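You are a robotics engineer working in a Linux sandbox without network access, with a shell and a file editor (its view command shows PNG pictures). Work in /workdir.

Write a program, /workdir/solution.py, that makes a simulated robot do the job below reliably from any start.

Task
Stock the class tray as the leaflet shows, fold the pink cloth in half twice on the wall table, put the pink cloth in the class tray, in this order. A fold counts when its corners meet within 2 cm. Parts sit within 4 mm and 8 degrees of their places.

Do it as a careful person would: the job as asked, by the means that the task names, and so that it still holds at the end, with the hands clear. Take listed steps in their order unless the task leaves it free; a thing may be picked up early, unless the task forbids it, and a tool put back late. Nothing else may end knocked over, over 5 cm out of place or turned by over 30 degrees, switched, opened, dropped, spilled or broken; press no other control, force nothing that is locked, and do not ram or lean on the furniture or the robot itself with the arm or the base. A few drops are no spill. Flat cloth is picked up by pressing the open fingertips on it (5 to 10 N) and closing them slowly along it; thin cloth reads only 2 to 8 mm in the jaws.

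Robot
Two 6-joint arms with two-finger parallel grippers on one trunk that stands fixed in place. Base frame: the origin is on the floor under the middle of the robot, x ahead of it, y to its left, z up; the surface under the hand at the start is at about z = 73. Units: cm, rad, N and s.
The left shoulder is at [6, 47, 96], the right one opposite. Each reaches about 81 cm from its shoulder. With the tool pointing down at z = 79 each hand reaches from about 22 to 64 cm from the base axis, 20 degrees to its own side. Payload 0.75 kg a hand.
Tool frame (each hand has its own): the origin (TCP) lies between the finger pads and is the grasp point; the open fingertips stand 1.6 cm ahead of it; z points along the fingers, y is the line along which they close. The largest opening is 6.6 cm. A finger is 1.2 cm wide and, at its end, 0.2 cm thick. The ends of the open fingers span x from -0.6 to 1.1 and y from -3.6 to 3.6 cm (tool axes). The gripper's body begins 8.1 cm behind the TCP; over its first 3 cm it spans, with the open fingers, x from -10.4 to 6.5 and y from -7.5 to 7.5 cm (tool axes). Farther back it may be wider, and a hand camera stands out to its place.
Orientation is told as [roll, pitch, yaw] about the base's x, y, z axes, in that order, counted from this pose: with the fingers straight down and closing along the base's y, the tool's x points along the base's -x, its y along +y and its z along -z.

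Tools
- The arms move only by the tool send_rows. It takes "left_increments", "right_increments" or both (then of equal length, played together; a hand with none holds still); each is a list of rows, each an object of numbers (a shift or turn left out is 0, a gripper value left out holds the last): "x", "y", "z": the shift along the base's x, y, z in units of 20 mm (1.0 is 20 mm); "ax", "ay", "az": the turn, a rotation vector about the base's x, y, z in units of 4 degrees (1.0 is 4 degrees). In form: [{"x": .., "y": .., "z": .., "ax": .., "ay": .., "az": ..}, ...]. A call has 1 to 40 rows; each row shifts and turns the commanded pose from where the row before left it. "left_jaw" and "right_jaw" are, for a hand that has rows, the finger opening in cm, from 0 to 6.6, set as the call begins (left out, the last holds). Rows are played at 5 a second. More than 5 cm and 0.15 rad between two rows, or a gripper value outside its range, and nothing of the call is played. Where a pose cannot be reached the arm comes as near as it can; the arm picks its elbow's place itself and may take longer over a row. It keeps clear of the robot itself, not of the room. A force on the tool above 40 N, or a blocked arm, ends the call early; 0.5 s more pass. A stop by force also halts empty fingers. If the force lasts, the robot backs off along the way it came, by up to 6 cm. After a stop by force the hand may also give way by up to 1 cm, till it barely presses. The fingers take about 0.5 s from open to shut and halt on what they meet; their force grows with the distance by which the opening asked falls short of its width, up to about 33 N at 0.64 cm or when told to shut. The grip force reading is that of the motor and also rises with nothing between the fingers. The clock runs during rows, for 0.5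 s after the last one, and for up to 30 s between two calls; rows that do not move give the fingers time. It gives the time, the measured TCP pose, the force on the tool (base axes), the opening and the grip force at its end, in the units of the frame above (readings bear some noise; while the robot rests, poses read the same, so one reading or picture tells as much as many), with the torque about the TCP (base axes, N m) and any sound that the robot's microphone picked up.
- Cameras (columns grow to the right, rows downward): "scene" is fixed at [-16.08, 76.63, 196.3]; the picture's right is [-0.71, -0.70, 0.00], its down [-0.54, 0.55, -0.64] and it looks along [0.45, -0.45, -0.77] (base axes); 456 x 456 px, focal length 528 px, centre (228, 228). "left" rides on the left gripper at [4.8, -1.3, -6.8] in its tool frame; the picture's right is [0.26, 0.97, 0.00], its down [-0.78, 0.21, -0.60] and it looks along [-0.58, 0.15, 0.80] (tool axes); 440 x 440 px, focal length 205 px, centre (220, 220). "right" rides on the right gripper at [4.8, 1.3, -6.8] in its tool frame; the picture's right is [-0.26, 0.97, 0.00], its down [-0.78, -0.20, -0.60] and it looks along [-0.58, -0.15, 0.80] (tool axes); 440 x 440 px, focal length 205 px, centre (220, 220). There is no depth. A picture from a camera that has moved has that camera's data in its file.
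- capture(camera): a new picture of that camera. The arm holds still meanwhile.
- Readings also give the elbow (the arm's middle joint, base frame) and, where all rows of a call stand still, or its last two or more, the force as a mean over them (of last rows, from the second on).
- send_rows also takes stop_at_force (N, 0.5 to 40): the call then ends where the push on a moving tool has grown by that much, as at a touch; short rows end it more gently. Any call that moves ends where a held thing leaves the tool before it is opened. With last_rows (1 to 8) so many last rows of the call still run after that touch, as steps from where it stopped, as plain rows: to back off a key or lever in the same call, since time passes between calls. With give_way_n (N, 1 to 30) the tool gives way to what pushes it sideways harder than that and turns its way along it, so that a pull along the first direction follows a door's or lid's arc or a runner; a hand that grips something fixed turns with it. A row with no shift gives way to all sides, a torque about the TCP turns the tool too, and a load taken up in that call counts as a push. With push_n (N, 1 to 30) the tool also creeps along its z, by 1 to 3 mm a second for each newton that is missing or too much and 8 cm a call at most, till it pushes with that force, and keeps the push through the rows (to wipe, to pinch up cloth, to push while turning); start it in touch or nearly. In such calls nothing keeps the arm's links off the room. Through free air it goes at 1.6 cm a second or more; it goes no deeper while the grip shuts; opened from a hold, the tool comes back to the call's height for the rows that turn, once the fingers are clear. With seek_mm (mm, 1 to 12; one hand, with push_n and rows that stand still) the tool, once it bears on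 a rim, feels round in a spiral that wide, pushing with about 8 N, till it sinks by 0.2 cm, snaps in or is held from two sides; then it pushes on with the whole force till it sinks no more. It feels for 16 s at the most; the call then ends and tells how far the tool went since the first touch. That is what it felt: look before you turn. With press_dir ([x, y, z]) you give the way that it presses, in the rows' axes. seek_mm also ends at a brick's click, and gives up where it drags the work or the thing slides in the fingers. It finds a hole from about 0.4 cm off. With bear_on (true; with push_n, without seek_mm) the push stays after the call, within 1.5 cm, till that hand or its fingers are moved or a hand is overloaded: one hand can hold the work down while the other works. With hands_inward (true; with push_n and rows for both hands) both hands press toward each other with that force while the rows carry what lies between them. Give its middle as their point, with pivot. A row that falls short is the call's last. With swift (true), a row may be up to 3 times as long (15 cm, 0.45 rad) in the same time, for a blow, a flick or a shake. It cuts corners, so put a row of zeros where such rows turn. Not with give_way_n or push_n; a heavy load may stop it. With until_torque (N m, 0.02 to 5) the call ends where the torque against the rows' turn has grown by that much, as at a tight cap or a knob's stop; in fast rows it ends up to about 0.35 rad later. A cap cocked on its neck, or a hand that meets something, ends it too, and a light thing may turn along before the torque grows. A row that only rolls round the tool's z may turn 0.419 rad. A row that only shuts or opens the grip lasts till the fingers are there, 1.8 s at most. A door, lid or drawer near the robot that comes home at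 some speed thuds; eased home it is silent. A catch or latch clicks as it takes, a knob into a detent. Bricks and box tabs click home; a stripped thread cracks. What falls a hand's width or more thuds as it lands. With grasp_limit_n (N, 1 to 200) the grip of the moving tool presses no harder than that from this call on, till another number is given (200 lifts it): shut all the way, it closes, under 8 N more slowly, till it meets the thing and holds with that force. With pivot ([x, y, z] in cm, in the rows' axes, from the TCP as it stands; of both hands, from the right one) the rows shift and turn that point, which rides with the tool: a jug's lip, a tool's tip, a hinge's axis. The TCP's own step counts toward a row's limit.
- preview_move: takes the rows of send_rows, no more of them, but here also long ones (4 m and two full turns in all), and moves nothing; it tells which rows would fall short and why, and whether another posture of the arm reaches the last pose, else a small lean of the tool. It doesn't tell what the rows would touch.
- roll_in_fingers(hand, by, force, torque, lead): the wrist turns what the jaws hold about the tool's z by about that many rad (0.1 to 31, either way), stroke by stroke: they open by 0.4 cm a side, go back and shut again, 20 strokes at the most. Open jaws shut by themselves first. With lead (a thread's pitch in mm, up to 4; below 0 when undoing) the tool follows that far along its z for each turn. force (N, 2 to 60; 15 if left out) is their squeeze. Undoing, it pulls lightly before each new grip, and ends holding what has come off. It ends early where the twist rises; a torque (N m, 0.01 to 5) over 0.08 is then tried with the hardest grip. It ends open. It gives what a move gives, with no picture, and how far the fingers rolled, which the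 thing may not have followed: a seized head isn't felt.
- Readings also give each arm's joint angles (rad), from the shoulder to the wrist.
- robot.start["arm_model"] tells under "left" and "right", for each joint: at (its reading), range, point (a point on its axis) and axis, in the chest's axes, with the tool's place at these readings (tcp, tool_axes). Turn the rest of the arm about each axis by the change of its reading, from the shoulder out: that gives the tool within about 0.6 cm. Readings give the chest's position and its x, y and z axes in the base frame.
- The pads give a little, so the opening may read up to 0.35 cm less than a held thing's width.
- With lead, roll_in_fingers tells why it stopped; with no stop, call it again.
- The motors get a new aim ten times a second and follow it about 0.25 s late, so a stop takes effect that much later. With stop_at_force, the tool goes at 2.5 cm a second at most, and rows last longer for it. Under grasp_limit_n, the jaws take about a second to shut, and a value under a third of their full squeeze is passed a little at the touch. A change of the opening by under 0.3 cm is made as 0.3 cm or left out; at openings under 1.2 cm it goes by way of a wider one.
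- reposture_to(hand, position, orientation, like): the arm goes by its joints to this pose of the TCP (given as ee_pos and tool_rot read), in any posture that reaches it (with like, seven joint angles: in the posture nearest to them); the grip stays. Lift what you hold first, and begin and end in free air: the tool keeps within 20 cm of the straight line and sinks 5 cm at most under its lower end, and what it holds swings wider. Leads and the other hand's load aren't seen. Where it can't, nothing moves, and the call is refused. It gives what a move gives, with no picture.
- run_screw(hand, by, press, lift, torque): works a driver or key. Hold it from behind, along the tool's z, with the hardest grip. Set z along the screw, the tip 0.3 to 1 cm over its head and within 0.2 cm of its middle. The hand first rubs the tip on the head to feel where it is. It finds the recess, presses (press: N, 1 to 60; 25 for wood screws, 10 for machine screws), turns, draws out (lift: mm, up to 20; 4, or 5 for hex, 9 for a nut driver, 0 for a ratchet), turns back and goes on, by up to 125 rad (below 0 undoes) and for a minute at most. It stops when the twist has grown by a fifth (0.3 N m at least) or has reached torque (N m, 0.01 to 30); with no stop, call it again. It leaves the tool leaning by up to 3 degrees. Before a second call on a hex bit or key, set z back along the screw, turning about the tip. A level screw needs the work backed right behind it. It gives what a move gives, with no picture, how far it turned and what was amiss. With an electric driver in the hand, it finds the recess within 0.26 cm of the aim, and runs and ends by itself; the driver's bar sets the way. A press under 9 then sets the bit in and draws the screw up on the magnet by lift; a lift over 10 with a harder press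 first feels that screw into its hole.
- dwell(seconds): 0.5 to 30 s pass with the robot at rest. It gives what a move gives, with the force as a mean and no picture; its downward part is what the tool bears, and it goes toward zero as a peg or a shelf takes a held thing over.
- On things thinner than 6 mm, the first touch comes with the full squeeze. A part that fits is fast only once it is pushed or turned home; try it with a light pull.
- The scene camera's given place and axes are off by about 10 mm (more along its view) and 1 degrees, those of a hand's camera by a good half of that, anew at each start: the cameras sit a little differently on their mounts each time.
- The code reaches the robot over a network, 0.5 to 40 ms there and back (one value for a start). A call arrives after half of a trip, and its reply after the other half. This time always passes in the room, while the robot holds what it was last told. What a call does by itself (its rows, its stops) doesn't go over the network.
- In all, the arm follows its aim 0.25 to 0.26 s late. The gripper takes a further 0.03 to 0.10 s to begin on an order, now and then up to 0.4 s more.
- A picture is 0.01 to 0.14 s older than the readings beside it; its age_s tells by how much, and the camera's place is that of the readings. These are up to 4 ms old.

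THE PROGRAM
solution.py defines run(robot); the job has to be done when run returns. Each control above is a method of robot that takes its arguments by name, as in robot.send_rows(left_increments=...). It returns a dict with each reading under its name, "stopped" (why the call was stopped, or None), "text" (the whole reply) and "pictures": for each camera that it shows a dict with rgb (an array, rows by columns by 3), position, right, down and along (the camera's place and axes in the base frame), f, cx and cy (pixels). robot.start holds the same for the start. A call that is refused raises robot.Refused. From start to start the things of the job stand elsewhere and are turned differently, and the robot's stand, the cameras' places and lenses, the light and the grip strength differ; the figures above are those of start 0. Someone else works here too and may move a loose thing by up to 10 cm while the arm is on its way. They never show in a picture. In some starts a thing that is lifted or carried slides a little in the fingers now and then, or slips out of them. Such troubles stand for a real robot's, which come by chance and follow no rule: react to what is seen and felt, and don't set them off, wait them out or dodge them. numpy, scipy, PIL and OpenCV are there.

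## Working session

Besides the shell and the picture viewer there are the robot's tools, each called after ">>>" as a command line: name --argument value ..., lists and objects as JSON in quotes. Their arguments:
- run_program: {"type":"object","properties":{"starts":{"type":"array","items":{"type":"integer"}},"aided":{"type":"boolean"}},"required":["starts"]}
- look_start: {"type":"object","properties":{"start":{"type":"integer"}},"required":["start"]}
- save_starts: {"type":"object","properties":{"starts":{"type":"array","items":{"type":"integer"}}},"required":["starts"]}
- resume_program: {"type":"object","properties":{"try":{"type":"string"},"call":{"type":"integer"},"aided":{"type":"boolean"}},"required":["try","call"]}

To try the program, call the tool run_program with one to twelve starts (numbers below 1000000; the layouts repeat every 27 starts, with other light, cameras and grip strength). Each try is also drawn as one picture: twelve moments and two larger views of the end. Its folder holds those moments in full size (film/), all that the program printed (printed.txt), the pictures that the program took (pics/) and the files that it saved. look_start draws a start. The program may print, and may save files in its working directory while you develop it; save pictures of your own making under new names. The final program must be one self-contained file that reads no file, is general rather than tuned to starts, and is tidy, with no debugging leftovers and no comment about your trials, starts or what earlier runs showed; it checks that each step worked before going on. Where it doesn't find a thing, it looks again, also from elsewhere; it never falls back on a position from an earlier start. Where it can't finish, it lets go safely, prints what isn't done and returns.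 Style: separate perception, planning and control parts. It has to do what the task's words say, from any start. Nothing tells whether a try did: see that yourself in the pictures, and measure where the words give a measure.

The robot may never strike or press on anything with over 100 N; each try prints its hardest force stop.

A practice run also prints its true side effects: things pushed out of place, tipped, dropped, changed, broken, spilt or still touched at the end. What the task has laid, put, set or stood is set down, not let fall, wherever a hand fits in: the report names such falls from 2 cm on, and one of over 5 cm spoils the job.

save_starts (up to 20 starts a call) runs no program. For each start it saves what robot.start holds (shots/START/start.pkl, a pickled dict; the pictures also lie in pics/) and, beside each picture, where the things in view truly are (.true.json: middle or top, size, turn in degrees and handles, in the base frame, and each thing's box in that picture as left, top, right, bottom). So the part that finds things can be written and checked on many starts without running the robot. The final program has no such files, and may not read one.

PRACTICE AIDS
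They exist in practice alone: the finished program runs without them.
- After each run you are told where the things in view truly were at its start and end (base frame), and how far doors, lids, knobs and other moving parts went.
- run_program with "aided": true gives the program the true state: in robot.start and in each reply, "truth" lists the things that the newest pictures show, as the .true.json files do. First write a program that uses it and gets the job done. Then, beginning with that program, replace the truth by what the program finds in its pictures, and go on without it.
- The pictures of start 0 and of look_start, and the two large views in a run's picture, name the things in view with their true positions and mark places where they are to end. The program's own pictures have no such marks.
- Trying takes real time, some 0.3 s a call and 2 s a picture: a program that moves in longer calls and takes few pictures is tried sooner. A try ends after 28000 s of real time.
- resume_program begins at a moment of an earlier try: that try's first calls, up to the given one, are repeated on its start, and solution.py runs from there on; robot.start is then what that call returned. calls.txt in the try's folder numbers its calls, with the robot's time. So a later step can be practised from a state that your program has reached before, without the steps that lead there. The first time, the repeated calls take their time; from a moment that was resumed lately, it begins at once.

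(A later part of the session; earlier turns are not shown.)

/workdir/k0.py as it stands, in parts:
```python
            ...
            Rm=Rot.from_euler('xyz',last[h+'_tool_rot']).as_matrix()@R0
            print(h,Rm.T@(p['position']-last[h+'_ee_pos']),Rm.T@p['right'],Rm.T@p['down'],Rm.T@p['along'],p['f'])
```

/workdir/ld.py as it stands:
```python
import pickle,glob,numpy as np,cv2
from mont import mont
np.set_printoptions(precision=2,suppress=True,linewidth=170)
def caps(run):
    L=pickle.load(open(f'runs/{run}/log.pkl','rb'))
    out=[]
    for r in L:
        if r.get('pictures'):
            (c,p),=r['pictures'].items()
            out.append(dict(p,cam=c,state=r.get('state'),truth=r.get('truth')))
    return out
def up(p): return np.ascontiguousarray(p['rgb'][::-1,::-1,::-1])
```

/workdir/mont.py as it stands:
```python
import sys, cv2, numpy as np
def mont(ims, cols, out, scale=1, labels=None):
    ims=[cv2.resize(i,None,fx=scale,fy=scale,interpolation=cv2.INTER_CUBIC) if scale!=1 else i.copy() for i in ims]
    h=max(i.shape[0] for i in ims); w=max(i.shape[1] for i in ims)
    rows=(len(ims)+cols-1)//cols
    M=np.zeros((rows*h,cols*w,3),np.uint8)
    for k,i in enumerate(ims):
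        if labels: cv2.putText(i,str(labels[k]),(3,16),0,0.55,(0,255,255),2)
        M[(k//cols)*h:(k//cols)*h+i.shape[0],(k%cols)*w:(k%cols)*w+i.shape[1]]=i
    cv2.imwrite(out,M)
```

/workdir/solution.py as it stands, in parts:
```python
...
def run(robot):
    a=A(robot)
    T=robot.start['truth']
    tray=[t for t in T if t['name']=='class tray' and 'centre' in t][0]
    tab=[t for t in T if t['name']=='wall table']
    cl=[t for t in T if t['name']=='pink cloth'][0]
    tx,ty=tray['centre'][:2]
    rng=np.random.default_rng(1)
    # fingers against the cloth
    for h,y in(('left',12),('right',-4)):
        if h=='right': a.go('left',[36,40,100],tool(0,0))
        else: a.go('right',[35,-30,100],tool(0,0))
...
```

View /workdir/v/b.png

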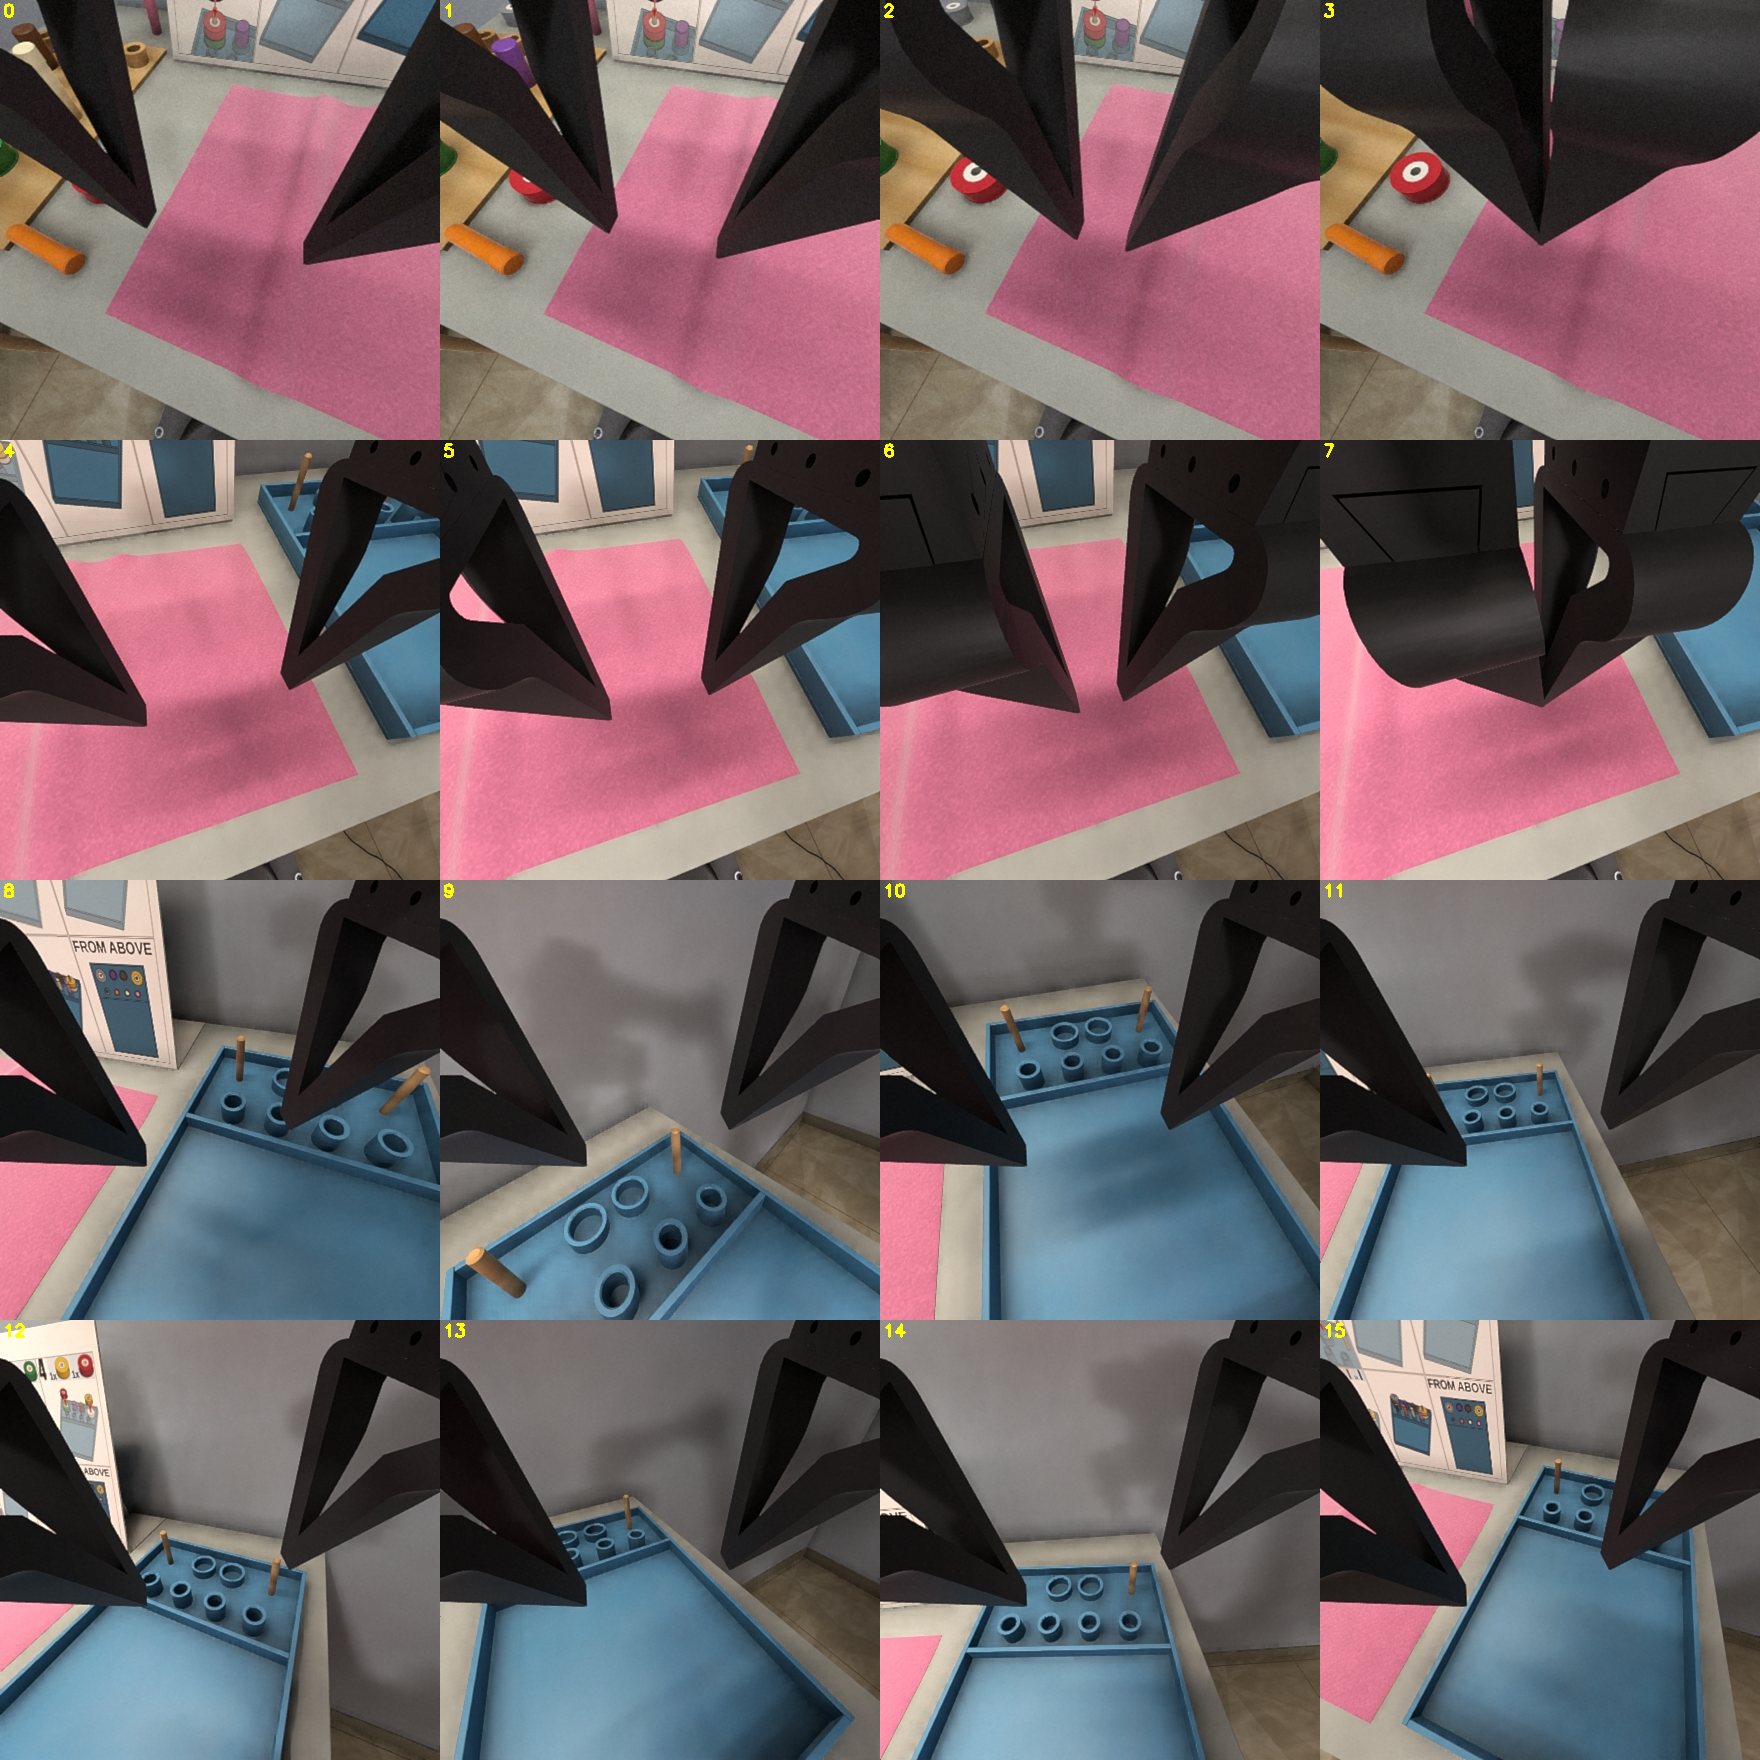

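```bash
cd /workdir; python3 -c "
from ld import *
C=caps('004_start0')
a=up(C[11])[220:440,0:440]; b=up(C[12])[80:300,80:340]
mont([a],1,'v/b.png',4)
C=caps('004_start6')
mont([up(p) for p in C[10:22]],4,'v/c.png',1,list(range(10,22)))
"
```

```text
(no output)
```

View /workdir/v/b.png

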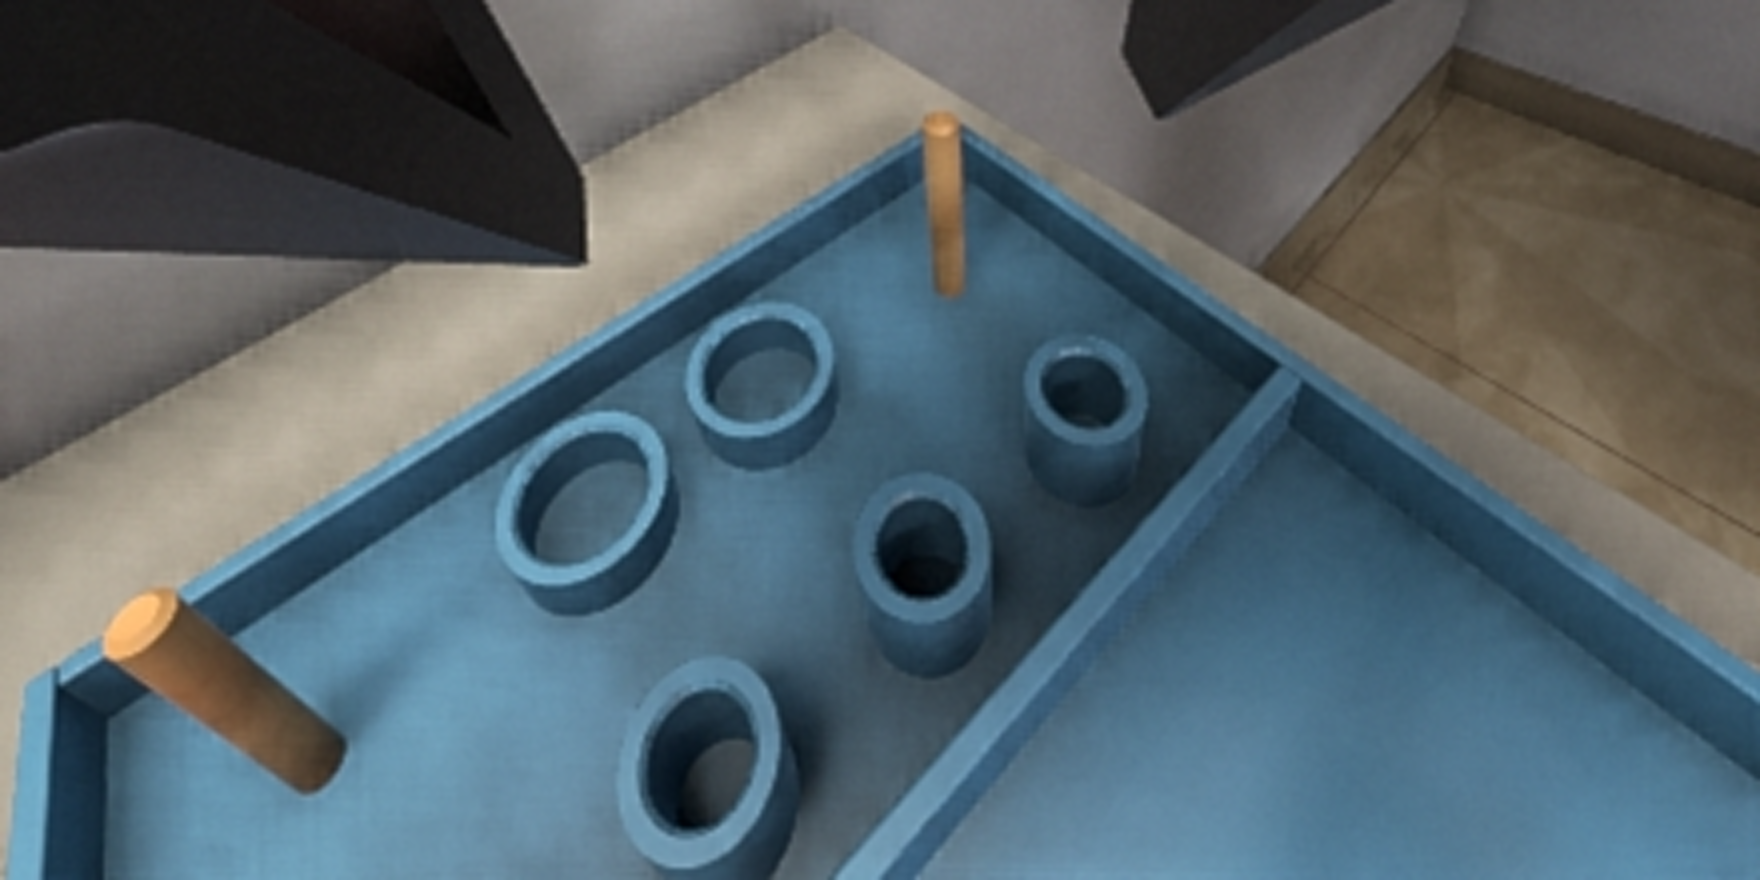

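View /workdir/v/c.png

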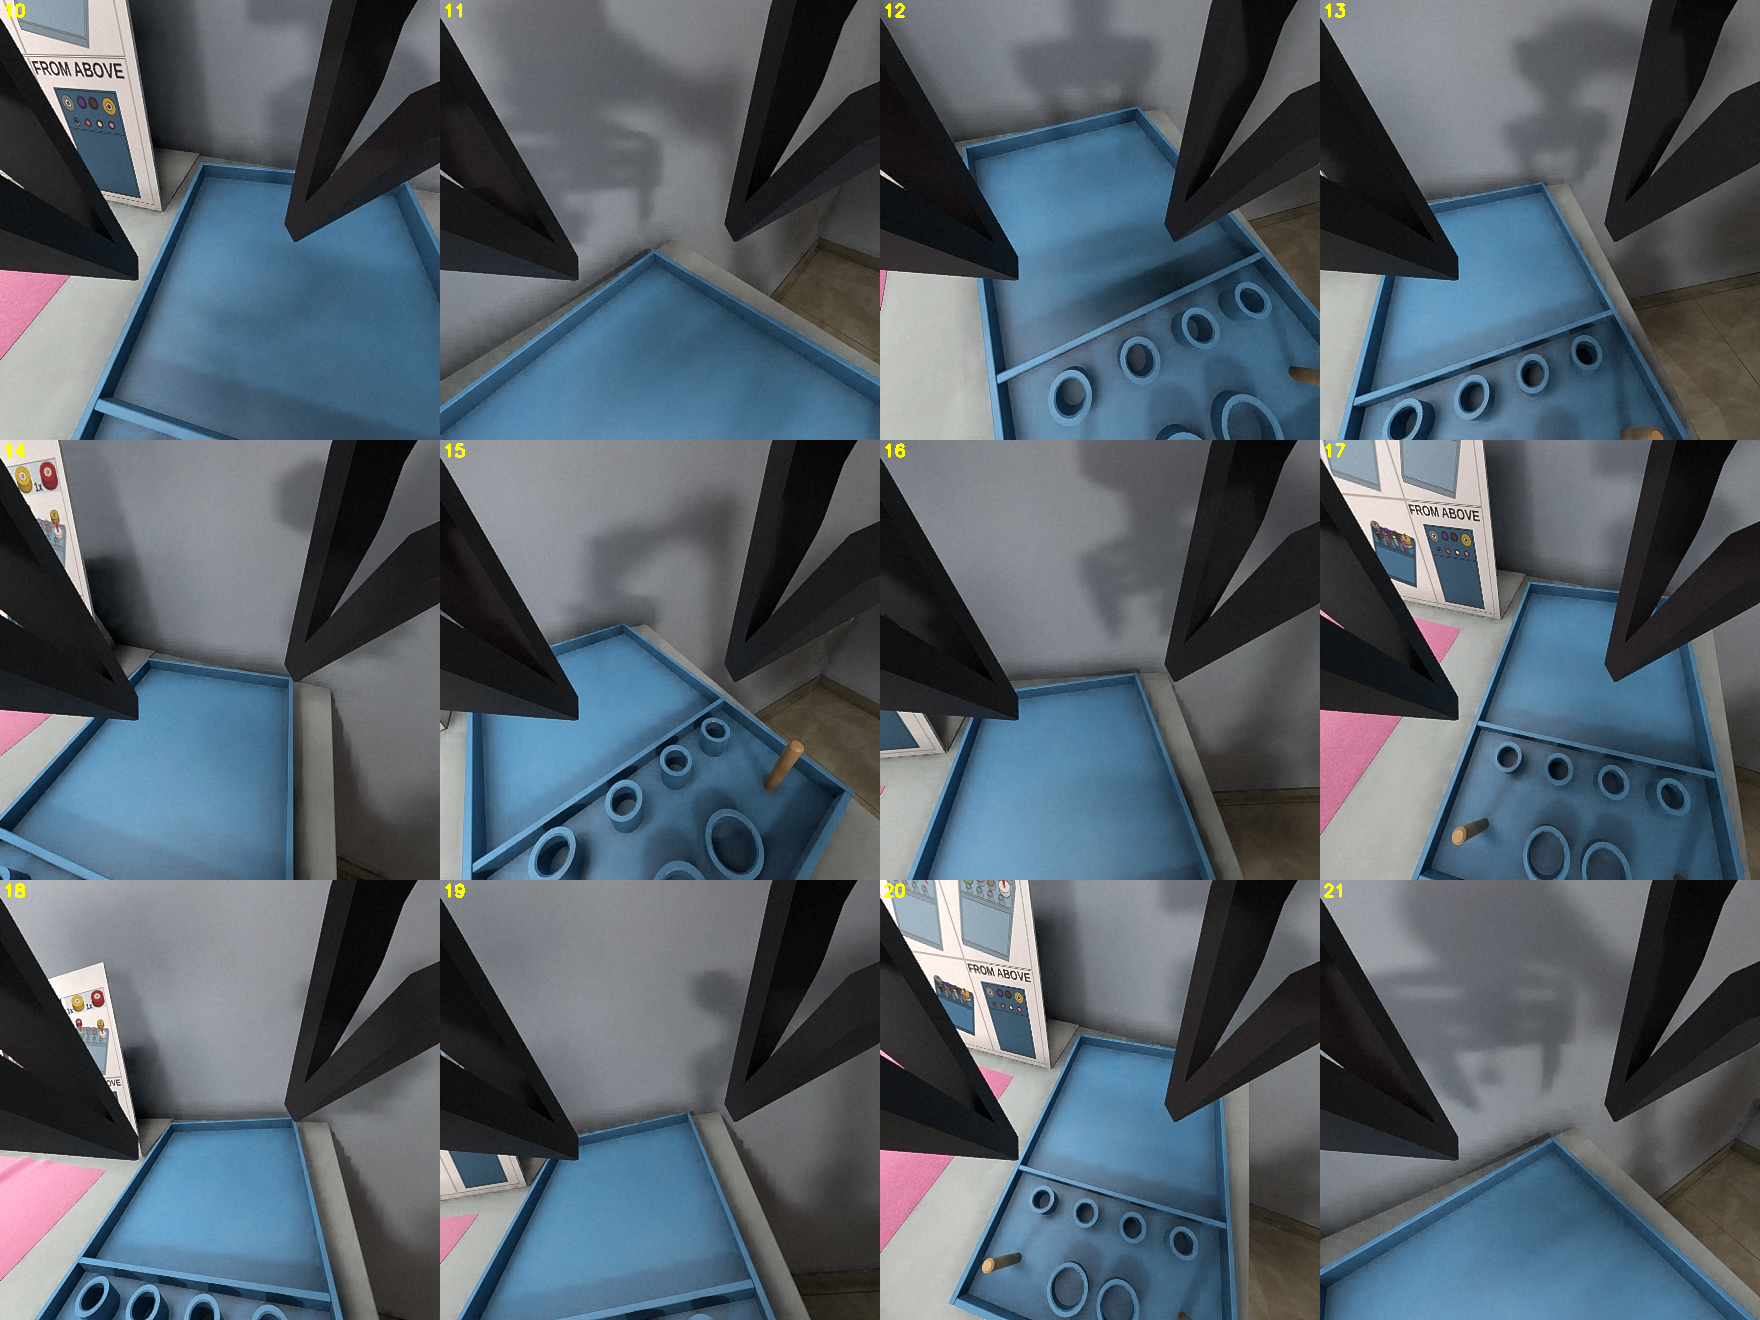

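```bash
cd /workdir; cat > trayfit.py <<'E'
from ld import *
from scipy.spatial.transform import Rotation as Rot
from scipy.ndimage import map_coordinates
from scipy.optimize import least_squares
G0=dict(hw=2.3,hd=2.3,d0=5.5,d1=6.0,pu=13.5,pv=8.2,pv2=-8.2,pr=0.45,ph=6.7,ru=13.5,rv=2.1,rv2=-2.1,ro=1.85,ri=1.45,rh=1.8,su=8.5,s1=6.9,s2=2.3,s3=-2.3,s4=-6.9,so=1.35,si=0.95,sh=2.8)
def height(g,u,v):
    h=np.where((abs(u)<17.5)&(abs(v)<11.5),0.5,0.)
    h=np.where((h>0)&((abs(u)>17)|(abs(v)>11)),g['hw'],h)
    h=np.where((h>0)&(u>g['d0'])&(u<g['d1']),g['hd'],h)
    for k in('rv','rv2'):
        r=np.hypot(u-g['ru'],v-g[k]); h=np.where((r<g['ro'])&(r>g['ri']),g['rh'],h)
    for k in('s1','s2','s3','s4'):
        r=np.hypot(u-g['su'],v-g[k]); h=np.where((r<g['so'])&(r>g['si']),g['sh'],h)
    for k in('pv','pv2'):
        r=np.hypot(u-g['pu'],v-g[k]); h=np.where(r<g['pr'],g['ph'],h)
    return h
def edges(g,c):
    "P,T,S(high side),N(face normal),chan"
    out=[]
    def add(P,T,S,N,ch,mode):
        n=len(P); b=lambda a:np.broadcast_to(np.array(a,float),(n,3))
        out.append((P,b(T),b(S),b(N),np.full(n,ch),np.full(n,mode)))
    def wall(a,b,N,top,bot,outer,n):
        a=np.array(a,float);b=np.array(b,float);t=(np.arange(n)+.5)/n
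        xy=a+(b-a)*t[:,None]; T=np.r_[(b-a)/np.linalg.norm(b-a),0]; N=np.array([*N,0.])
        add(np.c_[xy,np.full(n,top)],T,-N,N,0,1)
        if outer:
            add(np.c_[xy,np.full(n,top)],T,-N,N,1,-1); add(np.c_[xy,np.full(n,bot)],T,-N*0+[0,0,1],N,1,1)
        else: add(np.c_[xy,np.full(n,bot)],T,N,N,0,1)
    for s in(1,-1):
        wall((-17.5,11.5*s),(17.5,11.5*s),(0,s),g['hw'],0,1,36); wall((17.5*s,-11.5),(17.5*s,11.5),(s,0),g['hw'],0,1,24)
        wall((-17,11*s),(17,11*s),(0,-s),g['hw'],.5,0,36); wall((17*s,-11),(17*s,11),(-s,0),g['hw'],.5,0,24)
    wall((g['d0'],-11),(g['d0'],11),(-1,0),g['hd'],.5,0,24); wall((g['d1'],-11),(g['d1'],11),(1,0),g['hd'],.5,0,24)
    a=np.arange(24)*np.pi/12; E=np.c_[np.cos(a),np.sin(a),0*a]; T=np.c_[-np.sin(a),np.cos(a),0*a]
    for u,v,ro,ri,h in[(g['ru'],g[k],g['ro'],g['ri'],g['rh']) for k in('rv','rv2')]+[(g['su'],g[k],g['so'],g['si'],g['sh']) for k in('s1','s2','s3','s4')]:
        add([u,v,h]+ro*E,T,-E,E,0,1); add([u,v,h]+ri*E,T,E,-E,0,1)
        if ro>1.6: add([u,v,.5]+ro*E,T,E,E,0,1); add([u,v,.5]+ri*E,T,-E,-E,0,1)
    for k in('pv','pv2'):
        o=np.array([g['pu'],g[k],0]); d=(c-o)*[1,1,0]; D=np.linalg.norm(d); d/=D; s=np.array([-d[1],d[0],0]); z=np.linspace(1,6.3,12)[:,None]*[0,0,1]
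        for q in(1,-1):
            e=d*g['pr']/D+q*s*np.sqrt(1-(g['pr']/D)**2)
            add(o+g['pr']*e+z,[0,0,1],-e,d,2,0)
        for q in(-.3,0,.3):
            e=-d*np.cos(q)+s*np.sin(q); add((o+g['pr']*e*0.9+[0,0,g['ph']])[None],np.cross([0,0,1],e),-e,d,2,0)
            add((o-g['pr']*e+[0,0,.5])[None],np.cross([0,0,1],e),e,d,2,0)
    return [np.concatenate(x) for x in zip(*out)]
def visible(g,P,N,mode,c):
    d=c-P; L=np.linalg.norm(d,axis=1); d/=L[:,None]
    f=(d*N).sum(1); ok=np.where(mode==1,f>0.12,np.where(mode==-1,f<-0.02,True))
    s=np.arange(0.25,12,0.15)
    Q=P[:,None]+d[:,None]*s[None,:,None]
    return ok&~(height(g,Q[...,0],Q[...,1])>Q[...,2]+0.02).any(1)
def chans(rgb):
    f=cv2.GaussianBlur(rgb.astype(np.float32),(0,0),0.7)
    lum=f.mean(2); b=(f[...,2]-f[...,0])
    nb=b/(cv2.GaussianBlur(lum,(0,0),3)+20)
    return np.stack([lum/(cv2.GaussianBlur(lum,(0,0),3)+10),nb,-nb]),lum,b/(lum+10)
def proj(P,R,c,f=205.2):
    q=(P-c)@R; return q[:,:2]/np.maximum(q[:,2:],1e-3)*f+219.5,q[:,2]
def measure(g,ch,bad,R,c,rng):
    P,T,S,N,k,mode=edges(g,c); uv,z=proj(P,R,c)
    ok=visible(g,P,N,mode,c)&(z>2)&(uv>3).all(1)&(uv<436).all(1)
    ok[ok]&=~bad[uv[ok,1].astype(int),uv[ok,0].astype(int)]
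    i=np.flatnonzero(ok); uv=uv[i]
    t=proj(P[i]+.01*T[i],R,c)[0]-uv; t/=np.linalg.norm(t,axis=1)[:,None]; n=np.c_[-t[:,1],t[:,0]]
    n*=np.sign(((proj(P[i]+.01*S[i],R,c)[0]-uv)*n).sum(1))[:,None]
    s=np.arange(-rng-1,rng+1.01,.5); prof=0
    for o in(-1,0,1):
        X=uv[:,None]+n[:,None]*s[None,:,None]+o*t[:,None]
        prof=prof+map_coordinates(ch,[np.repeat(k[i][:,None],len(s),1),X[...,1],X[...,0]],order=1,mode='nearest')/3
    gr=prof[:,2:]-prof[:,:-2]; s=s[1:-1]
    j=np.argmax((gr*np.exp(-.5*(s/rng)**2))[:,1:-1],1)+1; r=np.arange(len(j)); a,b,cc=gr[r,j-1],gr[r,j],gr[r,j+1]
    off=s[j]+.5*np.clip(.5*(a-cc)/np.minimum(a-2*b+cc,-1e-6),-1,1)
    w=np.clip((b-.02)/.08,0,1)
    return i,uv+n*off[:,None],n,w
def fit(g,pic,R,c,ranges=(25,18,12,8,6,4,3,2,2)):
    ch,lum,b=chans(pic['rgb'])
    bad=cv2.dilate(cv2.morphologyEx(((lum<45)&(b<.3)).astype(np.uint8),cv2.MORPH_OPEN,np.ones((7,7))),np.ones((9,9)))>0
    R0,c0=R,c
    for rng in ranges:
        i,m,n,w=measure(g,ch,bad,R,c,rng); E=edges(g,c); P=E[0][i]
        if rng>7: w=w*(E[4][i]>0)+.1*w
        def res(x):
            Rx=Rot.from_rotvec(x[:3]).as_matrix()@R
            return np.r_[((proj(P,Rx,c+x[3:])[0]-m)*n).sum(1)*w,Rot.from_matrix(Rx@R0.T).as_rotvec()*5,(c+x[3:]-c0)*.3]
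        s=least_squares(res,np.zeros(6),loss='cauchy',f_scale=max(.4,rng/4),x_scale=[.01]*3+[.2]*3)
        R=Rot.from_rotvec(s.x[:3]).as_matrix()@R;c=c+s.x[3:]
    r=res(s.x)[:-6]
    return R,c,(i,m,n,w),(np.mean((abs(r)<.7)&(w>.3)),len(i))
def draw(g,pic,R,c):
    im=cv2.resize(pic['rgb'][...,::-1],None,fx=2,fy=2,interpolation=cv2.INTER_CUBIC)
    P,T,S,N,k,mode=edges(g,c); uv,z=proj(P,R,c); ok=visible(g,P,N,mode,c)&(z>2)
    for u in uv[ok]:
        if abs(u).max()<1000: cv2.circle(im,tuple(np.round((u*2+.5)*4).astype(int).tolist()),5,(0,0,255),-1,cv2.LINE_AA,2)
    return im[::-1,::-1]
def trayT(truth):
    t=[t for t in truth if t['name']=='class tray' and 'centre' in t][0]
    return Rot.from_euler('z',t['yaw']+90,degrees=True).as_matrix(),np.array([*t['centre'][:2],73.])
def nominal(p,Rt,ct): return Rt.T@np.c_[p['right'],p['down'],p['along']],Rt.T@(p['position']-ct)
if __name__=='__main__':
    C=caps('004_start0')[10:32]; Rt,ct=trayT(C[0]['truth']); ims=[]
    for p in C:
        R,c=nominal(p,Rt,ct); R1,c1,M,q=fit(G0,p,R,c)
        print(np.degrees(Rot.from_matrix(R1@R.T).as_rotvec()),c1-c,q); ims.append(draw(G0,p,R1,c1))
    mont(ims[:4],2,'v/b.png')
E
time python3 trayfit.py
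```

```text
[-0.21  0.59 -2.01] [0.26 0.23 0.29] (np.float64(0.5292307692307693), 325)
[ 2.43 -1.04 -0.67] [-0.91 -1.    0.44] (np.float64(0.4067796610169492), 354)
[ 0.02  0.94 -1.88] [ 0.41 -0.07  0.36] (np.float64(0.4943820224719101), 445)
[ 0.46  1.01 -2.17] [ 0.35 -0.06  0.35] (np.float64(0.5902061855670103), 388)
[ 0.07  0.83 -2.05] [0.16 0.18 0.42] (np.float64(0.4573643410852713), 387)
[ 0.9   1.03 -2.28] [ 0.37 -0.27  0.46] (np.float64(0.6422287390029325), 341)
[ 0.38  1.03 -2.04] [ 0.29 -0.1   0.36] (np.float64(0.5371287128712872), 404)
[-0.35  0.73 -1.98] [0.37 0.25 0.36] (np.float64(0.6910569105691057), 369)
[ 0.25  1.14 -1.86] [0.14 0.2  0.48] (np.float64(0.5584725536992841), 419)
[ 0.38  1.1  -2.1 ] [0.11 0.15 0.46] (np.float64(0.5686813186813187), 364)
[-0.48  0.69 -1.9 ] [0.33 0.34 0.34] (np.float64(0.6792452830188679), 424)
[ 2.26 -0.03 -1.42] [-0.61 -0.79  0.76] (np.float64(0.3638888888888889), 360)
[ 0.38  2.04 -2.19] [0.59 0.16 0.73] (np.float64(0.3972972972972973), 370)
[ 2.93 -4.11 -0.34] [-1.77 -1.69 -0.93] (np.float64(0.27472527472527475), 364)
[ 0.28  1.31 -2.01] [ 0.4  -0.18  0.5 ] (np.float64(0.4697406340057637), 347)
[ 0.1   1.11 -2.04] [0.29 0.11 0.41] (np.float64(0.6149732620320856), 374)
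[-0.09  1.9  -2.34] [0.7  0.13 0.45] (np.float64(0.40226628895184136), 353)
[ 2.08 -2.15 -1.06] [-0.97 -0.96 -0.67] (np.float64(0.314540059347181), 337)
[ 0.46  1.15 -1.92] [ 0.39 -0.2   0.44] (np.float64(0.5287081339712919), 418)
[ 0.36  1.02 -2.17] [ 0.39 -0.12  0.33] (np.float64(0.5804597701149425), 348)
[ 0.4   0.93 -1.84] [ 0.37 -0.28  0.36] (np.float64(0.44662921348314605), 356)
[ 0.11  1.02 -1.99] [0.35 0.01 0.36] (np.float64(0.5229885057471264), 348)
real	0m5.229s
user	0m5.195s
sys	0m0.189s
```

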